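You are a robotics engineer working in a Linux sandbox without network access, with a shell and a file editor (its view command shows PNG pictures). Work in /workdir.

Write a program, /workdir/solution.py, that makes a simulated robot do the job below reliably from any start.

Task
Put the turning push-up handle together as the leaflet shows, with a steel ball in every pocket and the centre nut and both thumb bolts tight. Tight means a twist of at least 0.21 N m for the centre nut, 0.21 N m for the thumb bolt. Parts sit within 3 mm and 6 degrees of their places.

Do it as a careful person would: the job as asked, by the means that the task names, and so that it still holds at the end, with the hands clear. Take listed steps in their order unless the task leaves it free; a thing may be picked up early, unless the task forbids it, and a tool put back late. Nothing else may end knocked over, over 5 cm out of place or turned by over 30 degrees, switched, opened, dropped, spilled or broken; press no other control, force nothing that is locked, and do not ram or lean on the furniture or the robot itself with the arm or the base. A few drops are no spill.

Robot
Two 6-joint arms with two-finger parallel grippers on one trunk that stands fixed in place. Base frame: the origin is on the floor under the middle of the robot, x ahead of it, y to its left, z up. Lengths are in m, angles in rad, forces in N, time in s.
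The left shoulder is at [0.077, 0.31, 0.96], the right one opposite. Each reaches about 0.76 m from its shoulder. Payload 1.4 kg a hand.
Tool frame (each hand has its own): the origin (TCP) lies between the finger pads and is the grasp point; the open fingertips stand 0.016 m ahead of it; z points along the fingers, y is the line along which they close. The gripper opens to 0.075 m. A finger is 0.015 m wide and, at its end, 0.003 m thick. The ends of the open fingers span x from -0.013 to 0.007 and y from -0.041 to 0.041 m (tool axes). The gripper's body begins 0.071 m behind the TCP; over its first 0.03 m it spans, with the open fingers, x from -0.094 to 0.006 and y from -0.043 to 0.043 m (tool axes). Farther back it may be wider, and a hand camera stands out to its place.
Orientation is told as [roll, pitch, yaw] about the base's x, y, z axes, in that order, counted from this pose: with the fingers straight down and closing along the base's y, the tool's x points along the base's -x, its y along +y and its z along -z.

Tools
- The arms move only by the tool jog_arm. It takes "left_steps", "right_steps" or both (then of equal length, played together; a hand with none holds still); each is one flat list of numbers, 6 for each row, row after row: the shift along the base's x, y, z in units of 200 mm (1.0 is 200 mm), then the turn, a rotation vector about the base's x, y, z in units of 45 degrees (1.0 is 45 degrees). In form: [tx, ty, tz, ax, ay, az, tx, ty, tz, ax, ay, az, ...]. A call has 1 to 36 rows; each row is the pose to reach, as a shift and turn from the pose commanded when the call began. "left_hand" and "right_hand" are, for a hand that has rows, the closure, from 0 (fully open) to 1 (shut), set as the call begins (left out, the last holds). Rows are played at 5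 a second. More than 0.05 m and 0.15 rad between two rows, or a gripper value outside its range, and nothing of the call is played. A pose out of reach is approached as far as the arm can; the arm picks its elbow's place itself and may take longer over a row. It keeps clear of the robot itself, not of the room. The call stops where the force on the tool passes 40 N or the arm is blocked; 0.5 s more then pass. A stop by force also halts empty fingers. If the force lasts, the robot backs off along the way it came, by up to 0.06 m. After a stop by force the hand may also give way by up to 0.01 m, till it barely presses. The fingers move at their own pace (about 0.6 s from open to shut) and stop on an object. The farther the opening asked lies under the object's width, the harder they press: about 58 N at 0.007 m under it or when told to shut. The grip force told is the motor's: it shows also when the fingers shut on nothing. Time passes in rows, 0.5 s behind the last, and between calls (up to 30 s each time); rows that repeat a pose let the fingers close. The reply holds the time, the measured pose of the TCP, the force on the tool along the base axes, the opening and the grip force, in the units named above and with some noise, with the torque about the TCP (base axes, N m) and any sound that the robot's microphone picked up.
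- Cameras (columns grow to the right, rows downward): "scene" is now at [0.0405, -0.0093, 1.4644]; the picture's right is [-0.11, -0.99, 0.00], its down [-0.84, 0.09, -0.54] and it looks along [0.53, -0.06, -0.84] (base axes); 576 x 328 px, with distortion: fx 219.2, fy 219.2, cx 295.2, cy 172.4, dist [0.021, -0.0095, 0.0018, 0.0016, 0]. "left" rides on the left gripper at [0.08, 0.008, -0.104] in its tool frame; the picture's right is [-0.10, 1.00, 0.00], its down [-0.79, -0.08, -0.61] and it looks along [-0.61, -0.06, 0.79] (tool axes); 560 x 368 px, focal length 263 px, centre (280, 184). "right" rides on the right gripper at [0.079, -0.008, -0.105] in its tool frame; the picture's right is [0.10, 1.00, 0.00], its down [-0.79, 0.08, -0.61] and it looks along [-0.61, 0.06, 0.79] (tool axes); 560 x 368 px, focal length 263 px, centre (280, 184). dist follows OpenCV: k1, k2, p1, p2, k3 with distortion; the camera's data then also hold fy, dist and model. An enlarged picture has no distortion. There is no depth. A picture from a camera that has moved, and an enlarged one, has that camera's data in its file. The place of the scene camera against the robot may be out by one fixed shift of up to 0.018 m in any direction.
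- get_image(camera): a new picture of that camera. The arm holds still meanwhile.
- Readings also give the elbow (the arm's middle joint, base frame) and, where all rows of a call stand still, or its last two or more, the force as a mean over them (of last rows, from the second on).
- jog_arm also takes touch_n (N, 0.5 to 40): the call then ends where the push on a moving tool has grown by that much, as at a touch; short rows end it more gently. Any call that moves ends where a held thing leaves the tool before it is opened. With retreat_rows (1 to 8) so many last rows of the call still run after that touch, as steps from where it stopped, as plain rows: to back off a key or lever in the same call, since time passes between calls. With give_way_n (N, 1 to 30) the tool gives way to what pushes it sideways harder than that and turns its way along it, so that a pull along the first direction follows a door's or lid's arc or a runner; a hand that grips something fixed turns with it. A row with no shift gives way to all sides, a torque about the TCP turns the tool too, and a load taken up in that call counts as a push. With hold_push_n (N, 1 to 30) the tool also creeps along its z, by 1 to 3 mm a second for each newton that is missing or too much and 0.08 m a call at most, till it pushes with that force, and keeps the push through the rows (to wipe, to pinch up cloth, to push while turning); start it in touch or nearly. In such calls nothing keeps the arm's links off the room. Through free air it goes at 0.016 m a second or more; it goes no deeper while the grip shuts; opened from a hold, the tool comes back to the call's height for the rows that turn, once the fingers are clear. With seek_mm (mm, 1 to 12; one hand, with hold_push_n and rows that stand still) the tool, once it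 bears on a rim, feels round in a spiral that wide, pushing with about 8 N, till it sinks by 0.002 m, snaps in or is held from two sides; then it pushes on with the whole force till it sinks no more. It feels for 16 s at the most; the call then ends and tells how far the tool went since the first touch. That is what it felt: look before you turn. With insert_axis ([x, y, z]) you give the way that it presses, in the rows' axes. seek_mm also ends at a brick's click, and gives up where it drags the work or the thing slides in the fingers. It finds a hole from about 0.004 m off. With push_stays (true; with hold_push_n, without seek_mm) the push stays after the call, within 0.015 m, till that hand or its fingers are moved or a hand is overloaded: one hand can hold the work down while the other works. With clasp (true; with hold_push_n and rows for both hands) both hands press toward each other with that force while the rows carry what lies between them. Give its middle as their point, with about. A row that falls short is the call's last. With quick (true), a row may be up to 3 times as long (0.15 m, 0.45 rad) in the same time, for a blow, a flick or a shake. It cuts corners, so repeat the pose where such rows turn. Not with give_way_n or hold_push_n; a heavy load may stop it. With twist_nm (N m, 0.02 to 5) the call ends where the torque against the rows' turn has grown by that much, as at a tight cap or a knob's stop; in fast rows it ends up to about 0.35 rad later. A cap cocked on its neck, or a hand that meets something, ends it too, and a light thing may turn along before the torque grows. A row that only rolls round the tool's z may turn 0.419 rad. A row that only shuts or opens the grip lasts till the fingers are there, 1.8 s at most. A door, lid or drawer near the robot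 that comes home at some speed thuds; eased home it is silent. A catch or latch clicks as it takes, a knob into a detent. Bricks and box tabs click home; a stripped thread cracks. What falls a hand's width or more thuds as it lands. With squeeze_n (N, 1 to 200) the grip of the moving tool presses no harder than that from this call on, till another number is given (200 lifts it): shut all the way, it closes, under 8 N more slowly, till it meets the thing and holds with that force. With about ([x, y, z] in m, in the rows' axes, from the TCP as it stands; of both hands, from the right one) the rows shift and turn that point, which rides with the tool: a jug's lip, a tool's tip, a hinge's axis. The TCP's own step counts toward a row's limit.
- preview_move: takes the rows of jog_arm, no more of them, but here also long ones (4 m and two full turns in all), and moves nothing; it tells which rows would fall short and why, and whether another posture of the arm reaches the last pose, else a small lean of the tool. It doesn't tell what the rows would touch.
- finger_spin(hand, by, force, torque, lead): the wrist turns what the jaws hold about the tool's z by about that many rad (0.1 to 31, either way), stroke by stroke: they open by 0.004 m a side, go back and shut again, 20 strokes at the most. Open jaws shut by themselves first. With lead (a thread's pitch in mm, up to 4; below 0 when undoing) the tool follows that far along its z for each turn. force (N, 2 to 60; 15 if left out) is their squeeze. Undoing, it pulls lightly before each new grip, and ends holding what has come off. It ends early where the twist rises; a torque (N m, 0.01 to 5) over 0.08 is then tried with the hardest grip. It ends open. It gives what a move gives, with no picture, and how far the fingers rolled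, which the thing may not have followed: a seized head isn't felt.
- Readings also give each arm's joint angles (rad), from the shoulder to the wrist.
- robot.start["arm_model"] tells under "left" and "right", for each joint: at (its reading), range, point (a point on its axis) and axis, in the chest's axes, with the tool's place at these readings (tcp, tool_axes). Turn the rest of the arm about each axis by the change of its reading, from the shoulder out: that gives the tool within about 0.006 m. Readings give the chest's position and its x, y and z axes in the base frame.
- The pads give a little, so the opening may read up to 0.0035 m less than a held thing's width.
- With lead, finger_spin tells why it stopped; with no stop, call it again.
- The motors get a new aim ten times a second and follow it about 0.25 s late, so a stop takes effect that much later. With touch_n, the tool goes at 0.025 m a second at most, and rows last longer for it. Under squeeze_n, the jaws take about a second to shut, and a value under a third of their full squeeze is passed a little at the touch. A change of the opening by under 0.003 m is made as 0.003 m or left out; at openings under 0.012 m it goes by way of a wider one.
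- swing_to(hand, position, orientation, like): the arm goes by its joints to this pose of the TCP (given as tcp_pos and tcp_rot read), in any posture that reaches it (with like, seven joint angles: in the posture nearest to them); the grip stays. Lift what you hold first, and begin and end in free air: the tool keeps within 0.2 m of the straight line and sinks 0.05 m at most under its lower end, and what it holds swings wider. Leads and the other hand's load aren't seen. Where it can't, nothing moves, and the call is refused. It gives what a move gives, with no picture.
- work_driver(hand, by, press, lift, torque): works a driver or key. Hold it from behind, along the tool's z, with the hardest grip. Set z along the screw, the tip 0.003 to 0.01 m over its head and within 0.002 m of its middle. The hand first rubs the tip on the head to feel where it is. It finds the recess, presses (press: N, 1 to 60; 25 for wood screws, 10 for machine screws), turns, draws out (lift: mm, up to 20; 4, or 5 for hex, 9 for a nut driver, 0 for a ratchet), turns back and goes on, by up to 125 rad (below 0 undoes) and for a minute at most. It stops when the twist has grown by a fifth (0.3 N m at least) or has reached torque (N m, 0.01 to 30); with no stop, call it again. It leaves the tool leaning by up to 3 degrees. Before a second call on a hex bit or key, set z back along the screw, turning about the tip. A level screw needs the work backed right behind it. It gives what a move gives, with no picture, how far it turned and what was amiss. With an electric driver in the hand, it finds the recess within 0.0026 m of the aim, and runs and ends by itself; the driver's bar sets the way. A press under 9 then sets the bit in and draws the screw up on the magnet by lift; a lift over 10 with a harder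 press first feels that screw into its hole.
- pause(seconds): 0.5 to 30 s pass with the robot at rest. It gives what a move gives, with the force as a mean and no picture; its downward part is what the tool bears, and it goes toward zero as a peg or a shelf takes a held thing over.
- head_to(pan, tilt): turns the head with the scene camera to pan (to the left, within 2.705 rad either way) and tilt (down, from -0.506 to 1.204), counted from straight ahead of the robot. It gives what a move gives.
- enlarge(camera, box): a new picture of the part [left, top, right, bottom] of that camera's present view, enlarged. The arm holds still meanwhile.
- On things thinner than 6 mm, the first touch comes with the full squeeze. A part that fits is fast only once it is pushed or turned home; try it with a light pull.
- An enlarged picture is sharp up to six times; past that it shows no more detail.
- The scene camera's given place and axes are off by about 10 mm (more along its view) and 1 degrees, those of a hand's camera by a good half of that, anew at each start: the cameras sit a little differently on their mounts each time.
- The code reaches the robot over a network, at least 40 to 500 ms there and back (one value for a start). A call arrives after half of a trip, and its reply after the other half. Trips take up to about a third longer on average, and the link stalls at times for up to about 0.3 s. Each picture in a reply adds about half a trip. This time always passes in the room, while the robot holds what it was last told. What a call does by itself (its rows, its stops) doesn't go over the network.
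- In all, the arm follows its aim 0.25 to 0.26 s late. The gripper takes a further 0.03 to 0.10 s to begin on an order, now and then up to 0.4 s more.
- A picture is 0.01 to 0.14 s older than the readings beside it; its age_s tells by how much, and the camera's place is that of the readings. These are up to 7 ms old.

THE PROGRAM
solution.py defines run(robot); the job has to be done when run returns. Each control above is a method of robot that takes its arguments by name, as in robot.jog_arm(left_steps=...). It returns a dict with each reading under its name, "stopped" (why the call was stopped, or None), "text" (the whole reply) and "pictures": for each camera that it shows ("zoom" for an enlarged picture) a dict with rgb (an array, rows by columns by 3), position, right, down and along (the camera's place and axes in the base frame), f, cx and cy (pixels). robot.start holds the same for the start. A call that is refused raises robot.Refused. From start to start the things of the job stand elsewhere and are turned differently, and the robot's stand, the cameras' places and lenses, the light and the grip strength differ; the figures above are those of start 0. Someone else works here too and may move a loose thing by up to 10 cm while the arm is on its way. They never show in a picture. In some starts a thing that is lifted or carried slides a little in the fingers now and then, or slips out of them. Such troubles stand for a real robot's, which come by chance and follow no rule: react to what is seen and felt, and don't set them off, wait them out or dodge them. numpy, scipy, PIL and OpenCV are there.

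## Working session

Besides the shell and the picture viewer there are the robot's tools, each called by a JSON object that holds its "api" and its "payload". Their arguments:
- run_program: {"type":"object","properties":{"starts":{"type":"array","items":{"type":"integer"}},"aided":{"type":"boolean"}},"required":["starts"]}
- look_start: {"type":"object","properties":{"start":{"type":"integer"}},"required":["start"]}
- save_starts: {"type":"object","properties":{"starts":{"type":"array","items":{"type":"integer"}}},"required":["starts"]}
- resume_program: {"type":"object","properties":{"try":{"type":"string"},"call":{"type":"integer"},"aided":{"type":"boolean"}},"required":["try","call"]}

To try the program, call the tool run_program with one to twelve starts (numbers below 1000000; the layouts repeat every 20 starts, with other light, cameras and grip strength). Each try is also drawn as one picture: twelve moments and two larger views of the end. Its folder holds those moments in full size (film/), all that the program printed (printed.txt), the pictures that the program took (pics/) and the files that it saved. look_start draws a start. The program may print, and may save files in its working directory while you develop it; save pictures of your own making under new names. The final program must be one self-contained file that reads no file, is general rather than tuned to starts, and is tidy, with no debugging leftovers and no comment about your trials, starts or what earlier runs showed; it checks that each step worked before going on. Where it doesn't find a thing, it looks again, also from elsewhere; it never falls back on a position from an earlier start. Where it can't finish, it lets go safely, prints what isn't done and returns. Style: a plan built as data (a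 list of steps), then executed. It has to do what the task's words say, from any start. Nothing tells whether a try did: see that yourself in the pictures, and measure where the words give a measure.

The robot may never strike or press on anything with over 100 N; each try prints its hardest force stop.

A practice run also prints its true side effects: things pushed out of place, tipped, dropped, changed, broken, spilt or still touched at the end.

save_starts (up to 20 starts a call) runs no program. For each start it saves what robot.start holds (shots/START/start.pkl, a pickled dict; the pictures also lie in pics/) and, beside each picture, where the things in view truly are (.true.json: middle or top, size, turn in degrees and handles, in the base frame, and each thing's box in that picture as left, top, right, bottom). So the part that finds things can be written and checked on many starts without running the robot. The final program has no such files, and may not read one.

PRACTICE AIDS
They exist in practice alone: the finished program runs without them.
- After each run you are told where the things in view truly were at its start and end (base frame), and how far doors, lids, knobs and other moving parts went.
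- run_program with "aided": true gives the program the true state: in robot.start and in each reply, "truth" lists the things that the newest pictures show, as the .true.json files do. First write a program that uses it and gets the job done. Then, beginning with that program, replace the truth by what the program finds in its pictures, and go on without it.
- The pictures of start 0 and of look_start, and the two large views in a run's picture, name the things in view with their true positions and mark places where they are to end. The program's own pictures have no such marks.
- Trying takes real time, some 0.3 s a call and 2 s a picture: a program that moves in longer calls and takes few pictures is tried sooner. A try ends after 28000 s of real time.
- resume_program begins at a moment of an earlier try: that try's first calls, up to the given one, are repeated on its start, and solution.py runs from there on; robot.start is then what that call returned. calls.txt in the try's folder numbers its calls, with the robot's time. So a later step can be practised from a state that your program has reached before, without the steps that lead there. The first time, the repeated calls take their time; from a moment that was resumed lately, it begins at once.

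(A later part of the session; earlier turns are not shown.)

```bash
cd /workdir; cat src/d_fit.py src/e_arm.py src/f_room.py
```

```text
# ---------------------------------------------------------------- pictures and model fitting

class View:
    """One picture with its camera's pose and the things known to stand in its way."""

    def __init__(self, picture, camera=None, screens=()):
        self.rgb = np.ascontiguousarray(picture["rgb"][..., :3])
        self.f, self.centre = picture["f"], np.array([picture["cx"], picture["cy"]]) - 0.5
        self.size = np.array(self.rgb.shape[1::-1])
        U, _, V = np.linalg.svd(np.c_[picture["right"], picture["down"], picture["along"]])
        self.told = pose(U @ V, picture["position"])
        self.camera = self.told if camera is None else camera
        self.screens = list(screens)
        self.tones = cv2.GaussianBlur(np.log(self.rgb.astype(np.float32) + 20), (0, 0), 0.8)
        self._slopes = None

    def pixels(self, P):
        Q = apply(inv(self.camera), P)
        return self.f * Q[..., :2] / np.maximum(Q[..., 2:], 1e-3) + self.centre

    def rays(self, uv):
        xy = (np.asarray(uv, float) - self.centre) / self.f
        return unit(np.concatenate([xy, np.ones_like(xy[..., :1])], -1)) @ self.camera[:3, :3].T

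    def on_level(self, uv, z):
        rays, eye = self.rays(uv), self.camera[:3, 3]
        return eye + rays * (z - eye[2]) / np.minimum(rays[..., 2:], -1e-3)

    def scale(self, point):
        """Pixels to the metre at a point."""
        return self.f / norm(point - self.camera[:3, 3])

    def crop(self, point, span):
        """The part of the picture within `span` of a point."""
        middle, half = self.pixels(point), span * self.scale(point)
        (x0, y0), (x1, y1) = np.clip([middle - half, middle + half], (0, 0), self.size - 12).astype(int)
        right, down, along, position = self.camera[:3].T
        return View(dict(rgb=self.rgb[y0:y1 + 12, x0:x1 + 12], f=self.f, cx=self.centre[0] + 0.5 - x0,
                         cy=self.centre[1] + 0.5 - y0, right=right, down=down, along=along, position=position),
                    screens=self.screens)

    def shows(self, P, screens=(), border=4):
        uv = self.pixels(P)
        shown = ((uv > border) & (uv < self.size - 1 - border)).all(1)
        for shape, T in self.screens + list(screens):
            if shown.any():
                local = inv(T)
                shown[shown] = ~shape.hides(apply(local, self.camera[:3, 3]), apply(local, P[shown]), -0.0006)
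        return shown

    def trace(self, shape, T, screens=(), spacing=5):
        """Points, pixels and pixel normals of the edges that a part at T should show."""
        eye = apply(inv(T), self.camera[:3, 3])
        P, along = shape.outline(eye, spacing / self.scale(T[:3, 3]))
        free = ~shape.hides(eye, P)
        P, along = apply(T, P[free]), along[free] @ T[:3, :3].T
        shown = self.shows(P, screens)
        P, uv = P[shown], self.pixels(P[shown])
        along = unit(self.pixels(P + 1e-4 * along[shown]) - uv)
        return P, uv, np.c_[along[:, 1], -along[:, 0]]

    def colours(self, uv, image=None):
        uv = np.asarray(uv, np.float32)
        return cv2.remap(self.tones if image is None else image, uv[..., 0], uv[..., 1],
                         cv2.INTER_LINEAR, borderMode=cv2.BORDER_REPLICATE)

    def find_edges(self, uv, normal, spread):
        """Distance along each normal to the likeliest edge, and how clear that edge is."""
        reach = int(min(3 * spread + 2, 40))
        steps, along = np.arange(-reach - 1, reach + 2), np.c_[-normal[:, 1], normal[:, 0]]
        line = sum(self.colours((uv + t * along)[:, None] + steps[:, None] * normal[:, None])
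                   for t in (-1.5, 0, 1.5))
        slope = np.linalg.norm(line[:, 2:] - line[:, :-2], axis=2) / 6
        inner = slope[:, 1:-1]
        peaks = np.where((inner >= slope[:, 2:]) & (inner > slope[:, :-2]), inner, 0)
        best = (peaks / (peaks + 0.06) * np.exp(-0.5 * (steps[2:-2] / (1.5 * spread)) ** 2)).argmax(1)
        rows = np.arange(len(uv))
        a, b, c = (slope[rows, best + k] for k in range(3))
        distance = steps[2:-2][best] + np.clip(0.5 * (a - c) / np.minimum(a - 2 * b + c, -1e-6), -0.5, 0.5)
        return distance, np.where(peaks[rows, best] > 0, b * b / (b * b + 0.025 ** 2), 0)

    def slopes(self):
        """Edge strength in eight directions."""
        if self._slopes is None:
            gx, gy = (cv2.Sobel(self.tones, cv2.CV_32F, k, 1 - k, scale=1 / 8) for k in (1, 0))
            xx, xy, yy = (gx * gx).sum(2), (gx * gy).sum(2), (gy * gy).sum(2)
            strength = [np.sqrt(np.maximum(c * c * xx + 2 * c * s * xy + s * s * yy, 0))
                        for c, s in ((float(np.cos(a)), float(np.sin(a))) for a in np.arange(8) * np.pi / 8)]
            clear = [np.maximum(strength[k] - strength[k - 4], 0) for k in range(8)]
            self._slopes = [cv2.GaussianBlur(g / (g + 0.04), (0, 0), 1.5) for g in clear]
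        return self._slopes

    def best_shift(self, uv, normal, reach):
        """The shift in the picture that lays these edges best on the picture's, and its score."""
        bins = np.round(np.arctan2(normal[:, 1], normal[:, 0]) / (np.pi / 8)).astype(int) % 8
        padded = [cv2.copyMakeBorder(g, reach, reach, reach, reach, cv2.BORDER_CONSTANT) for g in self.slopes()]
        score = np.zeros((2 * reach + 1,) * 2, np.float32)
        for (x, y), k in zip(np.round(uv).astype(int), bins):
            score += padded[k][y:y + 2 * reach + 1, x:x + 2 * reach + 1]
        y, x = np.unravel_index(score.argmax(), score.shape)
        return np.array([x - reach, y - reach]), float(score.max()) / max(len(uv), 1)


@dataclass
class Fit:
    pose: np.ndarray
    quality: float                  # share of the expected edges that were found in place
    count: int                      # edge points that were expected
    weight: np.ndarray = None       # information about the shift and turn


def belief(shift, turn, axes=np.eye(3)):
    """Information matrix from the spreads of a shift and a turn along given axes."""
    A = np.kron(np.eye(2), axes)
    spreads = np.r_[np.broadcast_to(shift, 3), np.broadcast_to(turn, 3)]
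    return A @ np.diag(spreads ** -2.0) @ A.T


def fit(views, shape, T, prior, anchor=None, screens=(), spreads=(6, 4, 3, 2, 1.5, 1, 1)):
    """Moves a part's pose till its edges lie on the pictures', held to `anchor` by `prior`."""
    anchor = T if anchor is None else anchor
    shapes = shape if isinstance(shape, list) else [shape] * len(views)
    for spread in spreads:
        rates, distances, weights = [], [], []
        for view, model in zip(views, shapes):
            P, uv, normal = view.trace(model, T, screens)
            if len(P):
                distance, weight = view.find_edges(uv, normal, spread)
                rate = np.stack([((view.pixels(P + 1e-5 * e) - uv) * normal).sum(1) for e in np.eye(3)], 1) / 1e-5
                rates.append(np.c_[rate, np.cross(P - T[:3, 3], rate)])
                distances.append(distance)
                weights.append(weight)
        if sum(map(len, rates)) < 8:
            return Fit(T, 0.0, 0, np.zeros((6, 6)))
        J, distance, weight = np.vstack(rates), np.concatenate(distances), np.concatenate(weights)
        x, pull = np.zeros(6), prior @ offset(T, anchor)
        for _ in range(4):
            trust = weight / (1 + ((distance - J @ x) / spread) ** 2) ** 2 / (4 * spread ** 2)
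            H = J.T @ (J * trust[:, None])
            x = np.linalg.solve(H + prior, J.T @ (trust * distance) + pull)
        T = moved(T, x)
    found = weight * (abs(distance - J @ x) < 1.5)
    return Fit(T, float(found.mean()), len(found), H)


def slide(view, shape, T, reach, screens=(), level=True):
    """Shifts a part by up to `reach`, on its level or across the view, to where its edges show."""
    P, uv, normal = view.trace(shape, T, screens)
    if len(P) < 8:
        return T, 0.0
    middle = P.mean(0)
    shift, score = view.best_shift(uv, normal, int(np.clip(reach * view.scale(middle), 2, 150)))
    uv, eye = view.pixels(middle) + shift, view.camera[:3, 3]
    place = view.on_level(uv, middle[2]) if level else eye + view.rays(uv) * norm(middle - eye)
    return shifted(T, place - middle), score


def best_fit(views, shape, T, prior, screens=(), tries=16, enough=0.86):
    """Fits from T and from poses drawn round it, since an edge model can settle on the wrong edges."""
    chance, spread = np.random.default_rng(0), np.linalg.cholesky(np.linalg.inv(prior))
    best = fit(views, shape, T, prior, screens=screens)
    for attempt in range(tries):
        if best.quality > enough:
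            break
        start = moved(best.pose if attempt % 2 else T, spread @ chance.normal(0, 0.8, 6))
        best = max(best, fit(views, shape, start, prior, T, screens), key=lambda found: found.quality)
    return best
# ---------------------------------------------------------------- one arm

ROW_SHIFT, ROW_TURN = 0.2, np.pi / 4
STIFFNESS = 340.0
JOINT_STIFFNESS = np.array([80.0, 80.0, 80.0, 10.0, 10.0, 10.0])
ERROR_SPREADS = np.r_[np.array([0.5, 0.7, 0.7, 1.8, 2.0, 2.0]) * DEG, [0.006] * 3, 0.5 * DEG, 0.7 * DEG, 0.01 * DEG,
                      [0.007] * 3, [0.5 * DEG] * 3]


def spaced(A, B, step=0.03, turn=0.12):
    """Poses along the straight way from A to B, without A."""
    x = offset(A, B)
    count = int(max(1, np.ceil(norm(x[:3]) / step), np.ceil(norm(x[3:]) / turn)))
    return [moved(A, x * (k + 1) / count) for k in range(count)]


class Arm:
    """Moves one hand and takes its pictures, all in true poses, with the arm's errors allowed for."""

    def __init__(self, robot, hand):
        self.robot, self.hand = robot, hand
        self.load, self.grip = None, None
        self.note(robot.start)
        self.aim = self.read
        first = View(robot.start["pictures"][hand])
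        self.told_mount, self.f, self.frame = inv(self.read) @ first.told, first.f, first.size
        self.assume(np.zeros(18))

    def note(self, reply):
        R = Rotation.from_euler("xyz", reply[f"{self.hand}_tcp_rot"]).as_matrix()
        self.read = pose(R @ DOWN, reply[f"{self.hand}_tcp_pos"])
        self.gap = reply[f"{self.hand}_finger_gap"]
        self.force = np.array(reply[f"{self.hand}_ft_force"])
        self.torque = np.array(reply[f"{self.hand}_ft_torque"])

    def assume(self, errors):
        """Takes these errors as true: joint zeros, then shift and turn of the shoulder and of the camera."""
        self.errors = errors
        self.stand = shifted(turned(np.eye(4), errors[9:12], shoulder(self.hand)), errors[6:9])
        self.mount = moved(self.told_mount, errors[12:])

    def at(self, q):
        """The tool's true pose at the joint readings q."""
        return self.stand @ forward(self.hand, q + self.errors[:6])

    def joints(self, T, stretch=False):
        """The joint readings at which the tool truly has the pose (or poses) T."""
        return inverse(self.hand, inv(self.stand) @ T, stretch) - self.errors[:6]

    def true(self, read):
        return self.at(inverse(self.hand, read, True))

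    @property
    def tool(self):
        return self.true(self.read)

    @property
    def goal(self):
        return self.true(self.aim)

    @property
    def held(self):
        return self.tool @ self.grip

    def play(self, joints, **options):
        """Runs through rows of joint readings; returns why the robot stopped, if it did."""
        return self.play_poses([forward(self.hand, q) for q in joints], **options)

    def play_poses(self, poses, **options):
        for first in range(0, len(poses), 36):
            rows = poses[first:first + 36]
            steps = [offset(self.aim, T) / np.repeat((ROW_SHIFT, ROW_TURN), 3) for T in rows]
            reply = self.robot.jog_arm(**{f"{self.hand}_steps": np.ravel(steps).round(6).tolist()}, **options)
            self.note(reply)
            self.text = reply["text"]
            if "is now the measured one" in reply["text"]:
                self.aim = self.read
            elif reply["stopped"]:
                way = [T for A, B in zip([self.aim] + rows, rows) for T in [A] + spaced(A, B, 0.0005, 0.005)]
                self.aim = min(way, key=lambda T: norm(offset(T, self.read) * (1, 1, 1, 0.1, 0.1, 0.1)))
            elif "hold_push_n" in options:
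                axis = np.array(options.get("insert_axis", self.read[:3, 2]))
                depth = axis @ (self.read - rows[-1])[:3, 3] - axis @ self.force / STIFFNESS
                self.aim = shifted(rows[-1], depth * axis)
            else:
                self.aim = rows[-1]
            if reply["stopped"]:
                return reply["stopped"]
        return None

    def follow(self, poses, **options):
        return self.play(self.joints(np.array(poses), True), **options)

    def line(self, T, step=0.02, **options):
        return self.follow(spaced(self.goal, T, step), **options)

    def sweep(self, waypoints, step=0.035):
        """Moves by the joints through the waypoints, easing in and out."""
        points, rows = [inverse(self.hand, self.aim, True)] + list(waypoints), []
            way = [forward(self.hand, q) for q in np.linspace(a, b, 13)]
            pace = np.max([(norm(x[:3]) / step, norm(x[3:]) / 0.125) for x in map(offset, way, way[1:])])
            count = max(1, int(np.ceil(12 * pace)))
            shares = np.cumsum(np.r_[0.4, np.ones(count), 0.4])
            rows += [a + (b - a) * share / shares[-1] for share in shares]
        return self.play(rows)

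    def open_to(self, gap, rows=1, **options):
        return self.follow([self.goal] * rows, **{f"{self.hand}_hand": float(np.clip(1 - gap / FULL_GAP, 0, 1))},
                           **options)

    def glide(self, T, step=0.0012, **options):
        """Moves slowly by what the tool lacks of the pose T, which takes up the lag of the joints."""
        return self.follow(spaced(self.goal, moved(self.goal, offset(self.tool, T)), step, 0.03), **options)

    def come_to(self, T, back=EZ, stops=(0.008, 0.003, 0.0), tolerance=0.001):
        """Comes to a pose from behind it without ever backing up, which the joints' friction would spoil."""
        for distance in stops:
            if (self.tool - T)[:3, 3] @ back > distance + 0.001:
                self.glide(shifted(T, distance * back))
        for _ in range(3):
            miss = (self.tool - T)[:3, 3]
            along = miss @ back
            if along < tolerance and norm(miss - along * back) < tolerance:
                break
            self.glide(shifted(T, min(along, 0) * back))

    def lag(self):
        """How far the joints trail what they were told."""
        return inverse(self.hand, self.aim, True) - inverse(self.hand, self.read, True)

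    def bearing(self, T, force, point, twist=0.0):
        """Joint aims with which the tool, held up at the pose T, presses with a force at a point."""
        q = self.joints(T, True)
        rates = np.array([offset(self.at(q), self.at(q + 1e-5 * e)) for e in np.eye(6)]) / 1e-5
        return q + rates @ np.r_[force, np.cross(point - T[:3, 3], force) + twist * EZ] / JOINT_STIFFNESS

    def let_up(self, height, back=EZ):
        """Takes the push off and draws back into free air, where the commanded pose is found anew."""
        start = self.read[:3, 3]
        lacking = height + (self.read - self.aim)[:3, 3] @ back + 0.003
        for _ in range(4):
            self.play_poses(spaced(self.aim, shifted(self.aim, lacking * back), 0.012))
            lacking = height - (self.read[:3, 3] - start) @ back
            if lacking < min(0.004, height / 2):
                break
            lacking += max(self.force @ back, 0) / STIFFNESS
        self.aim = shifted(self.read, 0.003 * EZ)

    def view(self, point, span):
        """An enlarged picture that shows `span` to all sides of a point."""
        Q = apply(inv(self.tool @ self.mount), point)
        zoom = np.clip(self.frame[1] / 2 * Q[2] / (self.f * span), 1.0, 6.0)
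        size = self.frame / zoom
        corner = np.clip(self.f * Q[:2] / Q[2] + (self.frame - size) / 2, 0, self.frame - size)
        reply = self.robot.enlarge(camera=self.hand, box=np.r_[corner, corner + size].round(2).tolist())
        view = View(reply["pictures"]["zoom"])
        self.read = view.read = view.told @ inv(self.told_mount)
        view.tool = self.tool
        view.camera, view.screens = view.tool @ self.mount, [(finger_shape(self.gap)[1], view.tool)]
        return view
# ---------------------------------------------------------------- keeping clear

CARRY_HEIGHT = 0.86


def tool_turn(yaw, pitch=0.0, lean=0.0):
    """Fingers down, pitched toward the camera's side, leaned about the tool's x and turned about the vertical."""
    return rz(yaw) @ ry(-pitch) @ rx(lean) @ DOWN


def stack(turns, place, tool_point=(0, 0, 0)):
    """Tool poses with these orientations that put a point of the tool at a place."""
    T = np.tile(np.eye(4), (len(turns), 1, 1))
    T[:, :3, :3] = turns
    T[:, :3, 3] = place - T[:, :3, :3] @ np.asarray(tool_point, float)
    return T


def all_shifted(T, d):
    T = T.copy()
    T[..., :3, 3] += d
    return T


def skin(kind):
    """Points on a part's surface."""
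    points = []
    for frame, half, is_round in kind.solids:
        count = 16 if half[0] > 0.03 else 6
        ring = [rz(a)[:2, 0] for a in np.arange(count) * 2 * np.pi / count] if is_round else \
            list(itertools.product((-1, 1), repeat=2))
        heights = np.linspace(-1, 1, 2 + int(half[2] / 0.012))
        points += [apply(frame, half * (x, y, z)) for x, y in ring for z in heights]
    return np.array(points)


LOOKING_TURNS = np.array([tool_turn(yaw * DEG, pitch * DEG, lean * DEG) for yaw in range(-180, 180, 20)
                          for pitch in (-30, -15, 0, 15, 30) for lean in (-30, -15, 0, 15, 30)])


class Room:
    """What stands where, and ways for the arms between it."""

    def __init__(self):
        self.things, self.furniture = [], []
        self.chance = np.random.default_rng(0)

    def solids(self, ignore=()):
        return self.furniture + [s for t in self.things if t not in ignore and t.pose is not None for s in t.solids()]

    def screens(self, ignore=()):
        return [(t.kind.shape, t.pose) for t in self.things if t not in ignore and t.pose is not None]

    def clearance(self, arm, tools, gap, ignore=(), load=None, grip=None, floor=TABLE_Z):
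        """For each tool pose, how far the fingers and the load stay from other things; the rest of the hand
        and the wrist count as a little larger than they are."""
        spheres = hand_spheres(gap)
        spheres[:, 3] += 0.006 * (spheres[:, 3] > 0)
        if load is not None:
            points = apply(grip, skin(load.kind))
            spheres = np.vstack([spheres, np.c_[points, np.zeros(len(points))]])
        P = np.einsum("nij,kj->nki", tools[:, :3, :3], spheres[:, :3]) + tools[:, None, :3, 3]
        q = arm.joints(tools, True)
        pitch = q[:, 1:4].sum(1)
        wrist = P[:, len(hand_spheres(gap)) - 1] + 0.085 * np.c_[np.sin(pitch) * np.cos(q[:, 0]),
                                                                 np.sin(pitch) * np.sin(q[:, 0]), np.cos(pitch)]
        P, radii = np.concatenate([P, wrist[:, None]], 1), np.r_[spheres[:, 3], 0.07]
        gaps = np.minimum(distance_to(self.solids(tuple(ignore) + (load,)), P), P[..., 2] - floor)
        return (gaps - radii).min(1)

    def route(self, arm, end, margin=0.025):
        """Joint waypoints from where the arm is to the joint readings `end`, clear of everything."""
        start = inverse(arm.hand, arm.aim, True)
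        ends = [arm.at(start), arm.at(end)]
        at_ends = self.clearance(arm, np.array(ends), arm.gap, load=arm.load, grip=arm.grip)

        def worst(points):
            lack = -1.0
                count = norm(arm.at(a)[:3, 3] - arm.at(b)[:3, 3]) / 0.012 + abs(a - b).max() / 0.12
                tools = np.array([arm.at(q) for q in np.linspace(a, b, int(np.clip(count, 3, 70)))])
                needed = np.min([gap - 0.002 + 0.2 * np.linalg.norm(tools[:, :3, 3] - T[:3, 3], axis=1)
                                 for gap, T in zip(at_ends, ends)], 0)
                gaps = self.clearance(arm, tools, arm.gap, load=arm.load, grip=arm.grip)
                lack = max(lack, (np.minimum(needed, margin) - gaps).max())
            return lack

        def raised(q, rise):
            for back in (0, 0.3, 0.7, 1.2):
                T = arm.at(q)
                inward = unit((shoulder(arm.hand) - T[:3, 3]) * (1, 1, 0))
                up = arm.joints(shifted(T, rise * (EZ + back * inward)))
                if slack(up) > 0.01:
                    return up
            return q - (0, 2 * rise, 0, 0, 0, 0)

        routes = [[start, end]] + [[start, raised(start, rise), raised(end, rise), end] for rise in (0.04, 0.08, 0.13)]
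        for points in routes:
            if worst(points) <= 0:
                return points[1:]
        for _ in range(30):
            rise = self.chance.uniform(0.03, 0.15)
            middle = arm.joints(pose(tool_turn(*self.chance.normal(0, (0.6, 0.2, 0.2))), np.r_[
                shoulder(arm.hand)[:2] + self.chance.uniform((0.18, -0.25), (0.38, 0.25)), 0.93 + rise]))
            points = [start, raised(start, rise), middle, raised(end, rise), end]
            if slack(middle) > 0.05 and worst(points) <= 0:
                return points[1:]
        lack, best = min((worst(points), k) for k, points in enumerate(routes))
        if lack > 0.6 * margin:
            raise Trouble(f"the {arm.hand} arm has no free way")
        return routes[best][1:]

    def travel(self, arm, T):
        stopped = arm.sweep(self.route(arm, arm.joints(T, True)), 0.025 if arm.load else 0.04)
        if stopped:
            raise Trouble(f"the {arm.hand} arm was stopped on its way ({stopped})")

    def vantages(self, arm, point, ahead, margin=0.02):
        """Free tool poses from which the hand's camera sees a point, `ahead` of the fingers."""
        tools = stack(LOOKING_TURNS, point, (0, 0, ahead))
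        tools = tools[slack(arm.joints(tools)) > 0.1]
        if len(tools):
            tools = tools[self.clearance(arm, tools, arm.gap, load=arm.load, grip=arm.grip) > margin]
        return tools
```

```bash
cd /workdir; cat src/g_calibrate.py src/h_grasp.py src/i_feel.py
```

```text
# ---------------------------------------------------------------- calibration

WIDE = (12, 9, 6, 4, 3, 2, 1.5, 1, 1)


def root(weight, floor):
    """Square root of an information matrix, after a floor is put under its spreads."""
    spread = np.linalg.inv(weight + belief(0.05, 0.5)) + np.linalg.inv(floor)
    return np.linalg.cholesky(np.linalg.inv(spread)).T


class Calibration:
    """Finds an arm's errors from the sight of its own fingers and of things that rest on the table."""

    def __init__(self, arm):
        self.arm, self.sightings, self.fingers = arm, [], None

    def add(self, view, found, thing):
        self.sightings.append((inverse(self.arm.hand, view.read, True), inv(view.camera) @ found.pose,
                               root(found.weight, belief(0.0007, 0.15 * DEG)), thing))

    def solve(self, fixed=()):
        """Fits the errors, with the places of the things seen; a sighting that doesn't agree counts little."""
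        arm = self.arm
        things = list(dict.fromkeys(sighting[3] for sighting in self.sightings))
        firmness = np.concatenate([[1 / (0.0003 if thing in fixed else 0.02)] * 2 + [2.0] for thing in things])

        def place(x, thing):
            dx, dy, turn = x[18:].reshape(-1, 3)[things.index(thing)]
            return moved(thing.pose, np.array([dx, dy, 0, 0, 0, turn]))

        def misses(x):
            arm.assume(x[:18])
            out = [x[:18] / ERROR_SPREADS, x[18:] * firmness]
            for q, seen, weight, thing in self.sightings:
                miss = weight @ offset(place(x, thing), arm.at(q) @ arm.mount @ seen)
                out.append(miss / (1 + miss @ miss / 25) ** 0.25)
            if self.fingers:
                seen, weight = self.fingers
                out.append(weight @ offset(np.eye(4), arm.mount @ seen))
            return np.concatenate(out)

        result = least_squares(misses, np.r_[arm.errors, np.zeros(len(firmness))], x_scale=0.01, max_nfev=12)
        arm.assume(result.x[:18])
        for thing, T in [(thing, place(result.x, thing)) for thing in things]:
            thing.pose = T
        return float(np.sqrt(np.mean(result.fun ** 2)))

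    def see_fingers(self):
        """Finds where the camera sits, from the fingers at two openings."""
        arm, views, shapes = self.arm, [], []
        for gap in (0.04, FULL_GAP):
            arm.open_to(gap, 4)
            view = arm.view(apply(arm.tool, (0, 0, 0.005)), 0.042)
            view.camera, view.screens = arm.mount, []
            views.append(view)
            shapes.append(finger_shape(arm.gap)[0])
        prior, fits = belief(0.008, 0.25 * DEG), []
        for depth in (-0.012, -0.006, 0, 0.006, 0.012):
            T = pose(p=depth * arm.mount[:3, 2])
            for view, shape in zip(views, shapes):
                start = slide(view, shape, T, 0.018, level=False)[0]
                fits.append(fit(views, shapes, start, prior, np.eye(4), spreads=WIDE[2:]))
        best = max(fits, key=lambda found: found.quality)
        if best.quality > 0.55:
            self.fingers = inv(arm.mount) @ best.pose, root(best.weight, belief(0.0002, 0.3 * DEG))
        return best


def search(view, thing, reach, prior, screens=(), turns=(0.0,), level=True):
    """The best fit of a thing that may be up to `reach` from where it is believed to be."""
    shape, starts = thing.kind.shape, []
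    for turn in turns:
        starts.append(slide(view, shape, thing.pose @ pose(rz(turn)), reach, screens, level))
    starts = [T for T, _ in sorted(starts, key=lambda start: -start[1])[:2]]
    fits = [fit([view], shape, T, prior, screens=screens, spreads=spreads) for T in starts for spreads in (WIDE, WIDE[3:])]
    return max(fits, key=lambda found: found.quality)


def calibrate(room, arm, base, fixed, count=7):
    """Looks at the base from postures that differ as much as can be."""
    calibration, visited = Calibration(arm), []
    for attempt in range(2 * count):
        tools = room.vantages(arm, base.middle, 0.11 if attempt < 2 else 0.085, 0.04 if attempt < 2 else 0.025)
        if not len(tools):
            tools = room.vantages(arm, base.middle, 0.15)
        q = arm.joints(tools)
        if visited:
            apart = np.min([np.linalg.norm((q - seen) * (2, 1, 1, 1, 1.5, 0.8), axis=1) for seen in visited], 0)
            choice = np.argmax(np.minimum(apart, 1.4) - 0.1 * abs(q - visited[-1]).max(1))
        else:
            choice = np.argmin(abs(q[:, 3:]).sum(1))
        visited.append(q[choice])
        room.travel(arm, tools[choice])
        known = len(calibration.sightings)
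        view = arm.view(base.middle, (0.13, 0.1, 0.085)[min(known, 2)])
        reach = (0.045, 0.03, 0.015)[min(known, 2)]
        found = sighting(view, base, reach, room.screens([base]))
        print("cal", arm.hand, attempt, round(found.quality, 2), (offset(base.pose, found.pose) * 1000).round(1))
        if found.quality > base.kind.clear:
            calibration.add(view, found, base)
            calibration.solve([base] if fixed else [])
        if not calibration.fingers and len(calibration.sightings) >= 3:
            print("fingers", calibration.see_fingers().quality)
        if len(calibration.sightings) >= count and calibration.fingers:
            print("rms", calibration.solve([base] if fixed else []), (arm.errors * 1000).round(1))
            return calibration
    raise Trouble(f"the {arm.hand} arm could not be calibrated on the base")


def sighting(view, thing, reach, screens):
    """Fits all six degrees of a large thing's pose, for a camera that may be some degrees out."""
    prior = belief(0.02, 0.1)
    best = search(view, thing, reach, prior, screens, (0.0, -0.08, 0.08), level=False)
    chance = np.random.default_rng(0)
    for _ in range(8):
        if best.quality > 0.75:
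            break
        start = moved(best.pose, chance.normal(0, (0.002, 0.002, 0.005, 0.04, 0.04, 0.05)))
        best = max(best, fit([view], thing.kind.shape, start, prior, screens=screens, spreads=WIDE),
                   key=lambda found: found.quality)
    return best
# ---------------------------------------------------------------- choosing grasps

@dataclass(eq=False)
class Grasps:
    tools: np.ndarray       # the tool's poses in the part's frame
    width: np.ndarray
    cost: np.ndarray

    def __add__(self, other):
        return Grasps(*(np.concatenate(pair) for pair in zip(vars(self).values(), vars(other).values())))

    def only(self, chosen):
        return Grasps(self.tools[chosen], self.width[chosen], self.cost[chosen])


def pinches(kind, point, width, depth, yaws, pitches, leans=(0,), cost=0.0, frame=np.eye(4), easy=0):
    """Grasps with a point of the part `depth` behind the fingertips; angles in degrees, as for tool_turn."""
    angles = np.array(list(itertools.product(yaws, pitches, leans)), float)
    tools = frame @ stack(np.array([tool_turn(*a) for a in angles * DEG]), point, (0.0005, 0, 0.016 - depth))
    spheres = hand_spheres(width + 0.003)
    P = np.einsum("nij,kj->nki", tools[:, :3, :3], spheres[:, :3]) + tools[:, None, :3, 3]
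    free = (distance_to(kind.solids, P) - spheres[:, 3]).min(1) > -0.0005
    cost = cost + ((angles[:, 1] - easy) ** 2 + angles[:, 2] ** 2) / 30 ** 2
    return Grasps(tools, np.full(len(tools), width), cost).only(free)


def grasps_for(kind):
    round_about, flats, pitches = range(0, 360, 15), range(0, 360, 60), range(-30, 41, 10)
    if kind is BALL:
        return pinches(kind, (0, 0, 0), 0.016, 0.0045, round_about, pitches, (-15, 0, 15))
    if kind is BUSH:
        return pinches(kind, (0, 0, 0.017), 0.02, 0.009, round_about, pitches)
    if kind is NUT:
        return pinches(kind, (0, 0, 0.011), 0.0285, 0.006, flats, pitches)
    if kind is UPRIGHT:
        return pinches(kind, (0, 0, 0.042), 0.022, 0.011, round_about, pitches)
    if kind is DISC:
        return (pinches(kind, (SOCKET_X, 0, 0.019), 0.032, 0.007, round_about, pitches)
                + pinches(kind, (-SOCKET_X, 0, 0.019), 0.032, 0.007, round_about, pitches))
    if kind is BAR:
        return pinches(kind, (0, 0, 0), 0.0325, 0.008, (0, 180), pitches, range(0, 360, 10))
    return pinches(kind, (0, 0, 0.085), 0.029, 0.007, round_about, (55, 60, 65), easy=55)


def retreat(tools):
    """The direction in which a hand comes to a grasp and leaves it."""
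    return unit(EZ - tools[..., :3, 2])


def strain(arm, tools):
    """A cost for postures near the arm's limits; infinite beyond them."""
    q = arm.joints(tools)
    room = slack(q)
    return np.where(room > 0.07, 25 * np.maximum(0.3 - room, 0) ** 2 + 0.05 * q[..., 5] ** 2, np.inf)


def crowding(gaps, least=0.0):
    return np.where(gaps > least, np.maximum(1 - gaps / 0.006, 0) ** 2, np.inf)


def pick_costs(room, arm, thing, grasps, spare):
    """What it costs to take a thing by each of the grasps, with the fingers open by `spare` more than needed."""
    tools = thing.pose @ grasps.tools
    cost = grasps.cost + np.maximum(strain(arm, tools), strain(arm, all_shifted(tools, 0.03 * retreat(tools))))
    cost[tools[:, 2, 2] > -0.3] = np.inf
    for width in np.unique(grasps.width):
        chosen = np.flatnonzero(np.isfinite(cost) & (grasps.width == width))
        if len(chosen):
            T = tools[chosen]
            cost[chosen] += crowding(np.min([room.clearance(arm, all_shifted(T, back * retreat(T)), width + spare,
                                                            [thing], floor=TABLE_Z - 0.001)
                                             for back in (0, 0.012, 0.03)], 0))
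    return cost


def place_costs(room, arm, thing, tools, width, rise):
    """What it costs to put a thing down with the tool at each of the poses, coming from `rise` above."""
    cost = np.maximum(strain(arm, tools), strain(arm, all_shifted(tools, rise * EZ)))
    chosen = np.flatnonzero(np.isfinite(cost))
    if len(chosen):
        cost[chosen] += crowding(np.min([room.clearance(arm, all_shifted(tools[chosen], up * EZ), width + 0.008,
                                                        [thing]) for up in (0, rise / 2)], 0), -0.003)
    return cost


def choose(room, arms, thing, grasps, targets, rise, spare=0.014):
    """The cheapest arm, grasp and target that serve both to take a thing and to put it down, or None."""
    options = []
    for arm in arms:
        costs = pick_costs(room, arm, thing, grasps, spare)
        best = np.inf
        for k in np.argsort(costs)[:60]:
            if costs[k] >= best:
                break
            at_target = place_costs(room, arm, thing, targets @ grasps.tools[k], grasps.width[k], rise)
            if costs[k] + at_target.min() < best:
                best = costs[k] + at_target.min()
                options.append((best, arm, grasps.tools[k], grasps.width[k], targets[at_target.argmin()]))
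    return min(options, key=lambda option: option[0], default=None)


def spun(T, count=24):
    """The poses of a part that may sit turned any way about its axis."""
    return np.array([T @ pose(rz(2 * np.pi * k / count)) for k in range(count)])
# ---------------------------------------------------------------- finding a hole by touch

PECK_DEPTH = 0.006
PECK_GRID = np.stack(np.meshgrid(*[np.arange(-42, 43) * 1e-4] * 2, indexing="ij"), -1)


class Feeler:
    """Brings a held part into a close fit. At the tool pose `level` it just touches at `point`."""

    def __init__(self, arm, level, point):
        self.arm, self.level, self.point = arm, level, point
        arm.line(shifted(level, 0.016 * EZ), 0.005)
        arm.come_to(shifted(level, 0.003 * EZ), tolerance=0.0007)
        self.lag, self.bias, self.rise, self.touching = arm.lag(), np.zeros(3), 0.009, False
        give = apply(arm.at(arm.bearing(level, -EZ, point)) @ inv(level), point) - point
        self.stiffness, self.slant = -1 / give[2], give / -give[2] * (1, 1, 0)

    def aim(self, shift, force=0.0, pivot=None):
        T = shifted(self.level, shift + self.bias)
        if pivot is not None:
            side = unit(np.cross(EZ, self.point - pivot))
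            T = turned(shifted(T, -(shift @ side) * side), shift @ side / norm(self.point - pivot) * EZ, pivot)
        return self.arm.bearing(T, -force * EZ, self.point) + self.lag

    def landing(self):
        """Where the part came down, and how far it has sunk."""
        shift = apply(self.arm.tool @ inv(self.level), self.point) - self.point
        return shift + min(shift[2], 0) * self.slant

    def pecks(self, count, pivot=None, spread=0.0016):
        """Sets the part down lightly again and again, each time where it is likeliest to go in, and yields how far
        it sank. With a pivot, the part is swung about that."""
        arm, odds = self.arm, (1 + (PECK_GRID ** 2).sum(-1) / spread ** 2) ** -2.5
        aside = 0.003 * unit(np.cross(EZ, shoulder(arm.hand) - self.point))
        for _ in range(count):
            wanted = np.r_[PECK_GRID.reshape(-1, 2)[ndimage.gaussian_filter(odds, 4).argmax()], 0]
            if self.touching:
                start, top = arm.tool[2, 3], wanted + self.rise * EZ
                arm.play([self.aim(wanted, 0, pivot)] + [self.aim(top + aside)] * 2 + [self.aim(top, 0, pivot)])
                self.rise = np.clip(self.rise + 0.5 * (0.0028 - arm.tool[2, 3] + start), 0.003, 0.018)
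            arm.play([self.aim(wanted + height * EZ, 0, pivot) for height in (0.003, 0.0015, 0)]
                     + [self.aim(wanted, share * PECK_DEPTH * self.stiffness, pivot) for share in (0.3, 0.6, 1, 1)])
            self.touching, landed = True, self.landing()
            yield -landed[2]
            self.bias[:2] = np.clip(self.bias + 0.4 * (wanted - landed), -0.004, 0.004)[:2]
            odds *= 1 - 0.75 * np.exp(-(((PECK_GRID - landed[:2]) ** 2).sum(-1) / 0.00055 ** 2) ** 2)

    def go_on_from_here(self, point):
        """Takes the present place as the new touch, for another point of the part."""
        shift = self.landing()
        self.level, self.point = shifted(self.level, shift), point
```

```bash
cd /workdir; cat src/j_survey.py dev/t26.py; cat solution.py
```

```text
# ---------------------------------------------------------------- finding things on the table

MAP_PIXEL = 0.0008
MAP_LOW, MAP_HIGH = np.array([0.1, -0.72]), np.array([0.86, 0.72])


def overhead(views):
    """Joins pictures taken from one point into one that looks straight down on the table."""
    eye = views[0].camera[:3, 3]
    height, width = np.round((MAP_HIGH - MAP_LOW) / MAP_PIXEL).astype(int)
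    rows, columns = np.mgrid[:height, :width].astype(np.float32)
    ground = np.stack([MAP_HIGH[0] - rows * MAP_PIXEL, MAP_HIGH[1] - columns * MAP_PIXEL, TABLE_Z + 0 * rows], -1)
    total, weights = np.zeros((height, width, 3), np.float32), np.full((height, width), 1e-9, np.float32)
    for view in views:
        uv = view.pixels(ground).astype(np.float32)
        weight = (np.clip(np.minimum(uv, view.size - 1 - uv).min(-1), 0, 40) * (view.f / 1000) ** 6).astype(np.float32)
        total += weight[..., None] * view.colours(uv, view.rgb)
        weights += weight
    cy, cx = (MAP_HIGH - eye[:2]) / MAP_PIXEL + 0.5
    return View(dict(rgb=(total / weights[..., None]).astype(np.uint8), f=(eye[2] - TABLE_Z) / MAP_PIXEL, cx=cx, cy=cy,
                     right=-EY, down=-EX, along=-EZ, position=eye))


def hue_masks(view):
    """Where the picture has each of the colours that matter, judged against the table's."""
    tones = view.tones
    light, red, yellow = tones.mean(2), tones[..., 0] - tones[..., 1], tones[..., 1] - tones[..., 2]
    beige = (abs(yellow - 0.175) < 0.09) & (abs(red - 0.17) < 0.15) & (light > 4.2)
    if beige.sum() < 500:
        raise Trouble("no table in the picture")
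    for _ in range(2):
        light, red, yellow = (channel - np.median(channel[beige]) for channel in (light, red, yellow))
        beige = (abs(yellow) < 0.06) & (abs(red) < 0.06) & (light > -0.7)
    neutral = (yellow < -0.07) & (red < 0.25) & view.rgb.any(2)
    smooth = cv2.GaussianBlur(light, (0, 0), 1.5)
    return dict(table=beige, red=red > 0.35, wood=(yellow > 0.08) & (yellow < 0.3) & (red < 0.35), bronze=yellow > 0.29,
                dark=(red < 0.1) & (neutral & (smooth < -0.2) | (smooth < -0.7)), steel=neutral & (smooth > -0.33),
                white=neutral & (red < -0.035) & (light > 0.0))


def disk(radius):
    return cv2.getStructuringElement(cv2.MORPH_ELLIPSE, (2 * int(radius / MAP_PIXEL) + 1,) * 2)


def largest_patch(mask):
    """Convex outline of the largest patch in a mask."""
    outlines = cv2.findContours(mask.astype(np.uint8), cv2.RETR_EXTERNAL, cv2.CHAIN_APPROX_SIMPLE)[0]
    return cv2.convexHull(max(outlines, key=cv2.contourArea))[:, 0] if outlines else None


def silhouette(solids, project, size, grow=0.0):
    mask = np.zeros(size[::-1], np.uint8)
    for frame, half, is_round in solids:
        ring = [rz(a)[:2, 0] for a in np.arange(24) * np.pi / 12] if is_round else itertools.product((-1, 1), repeat=2)
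        P = apply(frame, [(half + grow) * (x, y, z) for x, y in ring for z in (-1, 1)])
        cv2.fillConvexPoly(mask, cv2.convexHull(np.round(8 * project(P)).astype(np.int32)), 1, shift=3)
    return mask > 0


def rests(turn, height, span, step=10):
    """Poses on the table with one turn, at headings up to `span` degrees."""
    return [pose(rz(yaw * DEG) @ turn, (0, 0, TABLE_Z + height)) for yaw in range(0, span, step)]


UP, FALLEN = np.eye(3), ry(np.pi / 2)
SIGNS = {  # a kind's colour, and for each way it can rest, the solids of that colour and the poses
    BASE: ("dark", [(BASE.solids[:1], rests(UP, 0, 60, 6))]),
    DISC: ("red", [(DISC.solids[:1], rests(UP, 0, 180, 6))]),
    BAR: ("dark", [(BAR.solids, sum((rests(rx(roll * DEG), 0.016, 180) for roll in range(0, 180, 30)), []))]),
    NUT: ("dark", [([cylinder(0.014, 0.006, 0.0166)], rests(UP, 0, 60, 15))]),
    BOLT: ("red", [(BOLT.solids[1:2], rests(ry(82.5 * DEG), 0.0028, 360, 6))]),
    BUSH: ("bronze", [(BUSH.solids, rests(UP, 0, 1)), (BUSH.solids, rests(FALLEN, 0.01, 180, 15))]),
    TRAY: ("wood", [(TRAY.solids[:1], rests(UP, 0, 180, 6))]),
    BLOCK: ("wood", [(BLOCK.solids, rests(UP, 0, 180, 6))]),
    REST: ("wood", [(REST.solids, rests(UP, 0, 180, 6))]),
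    UPRIGHT: ("steel", [([cylinder(0.0105, 0.054, 0.058)], rests(UP, 0, 1)),
                        ([cylinder(0.007, 0, SPIGOT_TOP)], rests(FALLEN, 0.011, 360))]),
    BALL: ("steel", [([cylinder(0.007, -0.001, 0.001)], rests(UP, BALL_RADIUS, 1))]),
}
FIXTURES = (TRAY, BLOCK, REST)


def resting(thing, shift, height):
    """What is believed of a loose thing: it may turn about the vertical and roll, but hardly tip."""
    axis = thing.pose[:3, 0 if thing.kind is BAR else 2]
    tip = 0.04 if thing.kind is BOLT else 0.004
    spread = np.zeros((6, 6))
    spread[:3, :3] = np.diag([shift, shift, height]) ** 2
    spread[3:, 3:] = tip ** 2 * np.eye(3) + 0.1 ** 2 * np.outer(EZ, EZ) + 0.25 ** 2 * np.outer(axis, axis)
    lever = np.eye(6)
    lever[:3, 3:] = np.cross(np.eye(3), thing.pose[:3, 3] - thing.middle).T
    return np.linalg.inv(lever @ spread @ lever.T)


def along_sight(T, point, eye, rise):
    """T raised along the line of sight to one of its points."""
    return shifted(T, (eye - point) * rise / (eye - point)[2])


class Finder:
    """Finds things in a picture from overhead: by colour and size first, then by their edges."""

    def __init__(self, view):
        self.view, self.masks, self.screens = view, hue_masks(view), []
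        self.covered, self.region = np.zeros(view.size[::-1], bool), np.ones(view.size[::-1], bool)

    def explain(self, thing):
        """Takes what a known thing accounts for out of the masks."""
        view, kind = self.view, thing.kind
        shadow = silhouette(thing.solids(), view.pixels, view.size, 0.002)
        for hue in ("wood",) if kind in FIXTURES else ("dark",) if kind is BASE else self.masks:
            self.masks[hue] = self.masks[hue] & ~shadow
        if kind is BASE:
            self.masks["steel"] &= ~silhouette(thing.solids()[1:2], view.pixels, view.size, 0.002)
        self.covered |= shadow
        self.screens.append((kind.shape, thing.pose))

    def spots(self, kind, patch, poses, count):
        """Where the kind's colour shows in the outline of the patch: for each spot the share and the poses."""
        mask = self.masks[SIGNS[kind][0]] + np.float32(0.6 * (kind in FIXTURES)) * self.covered
        mask = cv2.resize(mask.astype(np.float32), None, fx=0.5, fy=0.5, interpolation=cv2.INTER_AREA)
        half, shares, known = int((kind.radius + 0.008) / MAP_PIXEL / 2), [], {}
        for T in poses:
            solids, middle = [(T @ frame, *more) for frame, *more in patch], (T @ patch[0][0])[:3, 3]
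            heading_matters = kind not in (BASE, DISC, NUT, BOLT)
            key = round(heading(T[:3, 0 if kind is BAR or kind in FIXTURES else 2]), 2) * heading_matters
            if key not in known:
                inner, near, far = (silhouette(solids, lambda P: half - (P - middle)[:, 1::-1] / MAP_PIXEL / 2,
                                               (2 * half + 1,) * 2, grow) for grow in (0, 0.003, 0.007))
                kernel = inner / inner.sum() - 0.7 * (far & ~near) / (far & ~near).sum()
                known[key] = cv2.filter2D(mask, -1, kernel.astype(np.float32), borderType=cv2.BORDER_CONSTANT)
            shares.append(known[key])
        best = np.max(list(known.values()), 0) * self.region[:2 * len(mask):2, :2 * mask.shape[1]:2]
        for _ in range(count):
            y, x = np.unravel_index(best.argmax(), best.shape)
            if best[y, x] < 0.22:
                break
            middles = [(T, (T @ patch[0][0])[:3, 3]) for T, share in zip(poses, shares) if share[y, x] > 0.85 * best[y, x]]
            yield float(best[y, x]), [shifted(T, self.view.on_level((2 * x + 0.5, 2 * y + 0.5), middle[2]) - middle)
                                      for T, middle in middles]
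            cv2.circle(best, (int(x), int(y)), int(0.6 * half), 0, -1)

    def candidates(self, kind, count, rise=0.0, height=0.004):
        """Fits at the likeliest spots, the best first."""
        found, eye = [], self.view.camera[:3, 3]
        for patch, poses in SIGNS[kind][1]:
            for share, starts in self.spots(kind, patch, [shifted(T, rise * EZ) for T in poses], count):
                part = self.view.crop(Thing(kind, starts[0]).middle, 2 * kind.radius + 0.015)
                starts = sorted((slide(part, kind.shape, T, 0.003 + 0.07 * kind.radius, self.screens) for T in starts),
                                key=lambda start: -start[1])
                best = max((fit([part], kind.shape, T, resting(Thing(kind, T), 0.003, height), screens=self.screens,
                                spreads=(3, 2, 1.5, 1, 1)) for T, _ in starts[:4]), key=lambda found: found.quality)
                thing = Thing(kind, best.pose)
                lack = Thing(kind, starts[0][0]).middle[2] - thing.middle[2]
                thing.pose = along_sight(thing.pose, thing.middle, eye, lack)
                found.append((share * best.quality, thing, -lack, share))
        return sorted(found, key=lambda entry: -entry[0])

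    def find(self, kind, count, rise=0.0):
        things = []
        for score, thing, _, share in self.candidates(kind, 2 * count + 2, rise) if count else ():
            apart = all(norm(thing.middle - other.middle) > 0.014 for other in things)
            self.log.append((kind.name, round(score, 2), round(share, 2), apart and len(things) < count))
            if score > SURE and apart and len(things) < count:
                things.append(thing)
        for thing in things:
            self.explain(thing)
        return things


SURE = 0.15


class Table:
    """The table's outline, and the furniture round it, from the picture from overhead."""

    def __init__(self, finder):
        view, masks = finder.view, finder.masks
        top = largest_patch(cv2.morphologyEx(masks["table"].astype(np.uint8), cv2.MORPH_OPEN, disk(0.008)))
        if top is None:
            raise Trouble("the table isn't in view")
        corners = view.on_level(cv2.boxPoints(cv2.minAreaRect(top)), TABLE_Z)
        self.pose = standing(corners.mean(0), wrap(heading(corners[1] - corners[0]), np.pi / 2))
        self.half = abs(apply(inv(self.pose), corners[0]))
        depth, width, _ = self.half
        self.furniture = [brick((depth, -2, 0), (depth + 1, 2, 2)),                 # wall
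                          brick((-depth - 0.1, width + 0.04, 0), (1, 2, 0.23)),     # tool chest
                          brick((-0.05, -2, 0), (1, -width - 0.06, 0.09))]          # boxes on the side table
        self.leaflet = []
        white = cv2.morphologyEx(cv2.morphologyEx(masks["white"].astype(np.uint8), cv2.MORPH_CLOSE, disk(0.004)),
                                 cv2.MORPH_OPEN, disk(0.009))
        sheet = largest_patch(white)
        if sheet is not None and cv2.contourArea(sheet) * MAP_PIXEL ** 2 > 0.01:
            P = apply(inv(self.pose), view.on_level(sheet, TABLE_Z))
            left, right = P[np.argmax(P @ (-1, 0.5, 0))], P[np.argmax(P @ (-1, -0.5, 0))]
            foot = pose(rz(heading(left - right) - np.pi / 2) @ ry(25 * DEG), (left + right) / 2)
            frame, half, _ = brick((-0.003, -norm(left - right) / 2 - 0.003, 0), (0.1, norm(left - right) / 2 + 0.003, 0.32))
            self.leaflet = [(foot @ frame, half, False)]

    def solids(self):
        return [(self.pose @ frame, *more) for frame, *more in self.furniture + self.leaflet]

    def region(self, view):
        """The part of a picture that shows the table top or something standing on it."""
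        frame, half, _ = brick(-self.half - (0, 0.012, 0), self.half + (0, 0.03, 0.001))
        top = silhouette([(self.pose @ frame, half, False)], view.pixels, view.size)
        return top & ~silhouette([(self.pose @ frame @ pose(p=(0.002 - half[0], 0, 0)), half * (0.02, 1, 1), False)
                                  for frame, half, _ in self.leaflet], view.pixels, view.size)
exec(open('/workdir/dev/off.py').read())
M=pickle.load(open('dev/maps.pkl','rb')); S=pickle.load(open('dev/survey.pkl','rb')); ims=[]
COUNT={BASE:1,DISC:1,BAR:1,NUT:1,BOLT:2,BUSH:1,TRAY:1,BLOCK:1,REST:1,UPRIGHT:2,BALL:6}
for s in map(int,sys.argv[1:]):
    t0=time.time(); v=View(M[s]); F=Finder(v); F.log=[]
    sc,b,dz,_=max((F.candidates(BASE,2,r,.02)[0] for r in (-.025,0,.025)),key=lambda c:c[0]); dz+=b.pose[2,3]-TABLE_Z; v.camera=shifted(v.camera,-dz*EZ)
    tb=Table(F); reg=tb.region(v); F.region=reg; th=[]
    for k,n in COUNT.items(): th+=F.find(k,n)
    tru=[(NAMES[n],np.array(c)) for n,c,y,t in S[s] if n in NAMES]; d0=th[0].middle-[c for k,c in tru if k is BASE][0]
    err=[(k.name,round(1000*min([norm((t.middle-d0-c)[:2]) for t in th if t.kind is k],default=1))) for k,c in tru]
    print(s,f'{time.time()-t0:.0f}s dz {dz*1000:.0f} table',(2*tb.half[:2]).round(2),'n',len(th),'err',[e for e in err if e[1]>7])
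    print('    ',' '.join(f"{k.name} {min([x[1] for x in F.log if x[0]==k.name and x[3]],default=0)}/{max([x[1] for x in F.log if x[0]==k.name and not x[3]],default=0)}" for k in COUNT))
    v.rgb=np.where(reg[...,None],v.rgb,v.rgb//2); im=draw(v,[(t.kind.shape,t.pose) for t in th])
    for k in (BLOCK,REST):
        b=[t for t in th if t.kind is k][0]; c=v.crop(b.middle,.08); ims.append(draw(c,[(k.shape,b.pose)],2)[:400,:400])
    if s==0: Image.fromarray((F.masks['white']*255).astype(np.uint8)).resize((600,317)).save('pics/w.png')
grid(ims[:6],3)
exec(open('/workdir/dev/rig.py').read())
def run(robot):
    arms={h:Arm(robot,h) for h in SIDE}
    for h,a in arms.items(): a.line(pose(DOWN,(.2,.42*SIDE[h],1.04)),.03)
    robot.head_to(pan=0.0,tilt=1.0)
    r=robot.get_image(camera='scene'); out=[r['pictures']['scene']]; v=View(out[0]); truth={}
    def tile(p,span):
        c=v.pixels(np.array(p)); zoom=np.clip(v.size[0]/2/(v.scale(np.array(p))*span),1,6); size=v.size/zoom
        corner=np.clip(c-size/2,0,v.size-size); r=robot.enlarge(camera='scene',box=np.r_[corner,corner+size].round(2).tolist()); out.append(r['pictures']['zoom'])
        for t in r.get('truth') or []: truth[(t['name'],tuple(np.round(t.get('centre',t.get('top',(0,0,0))),2)))]=t
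    tile((.52,0,.8),.75)
    for x in (.30,.49,.68):
        for y in (.45,.15,-.15,-.45): tile((x,y,.75),.22)
    pickle.dump((out,list(truth.values())),open('scene.pkl','wb'))
```

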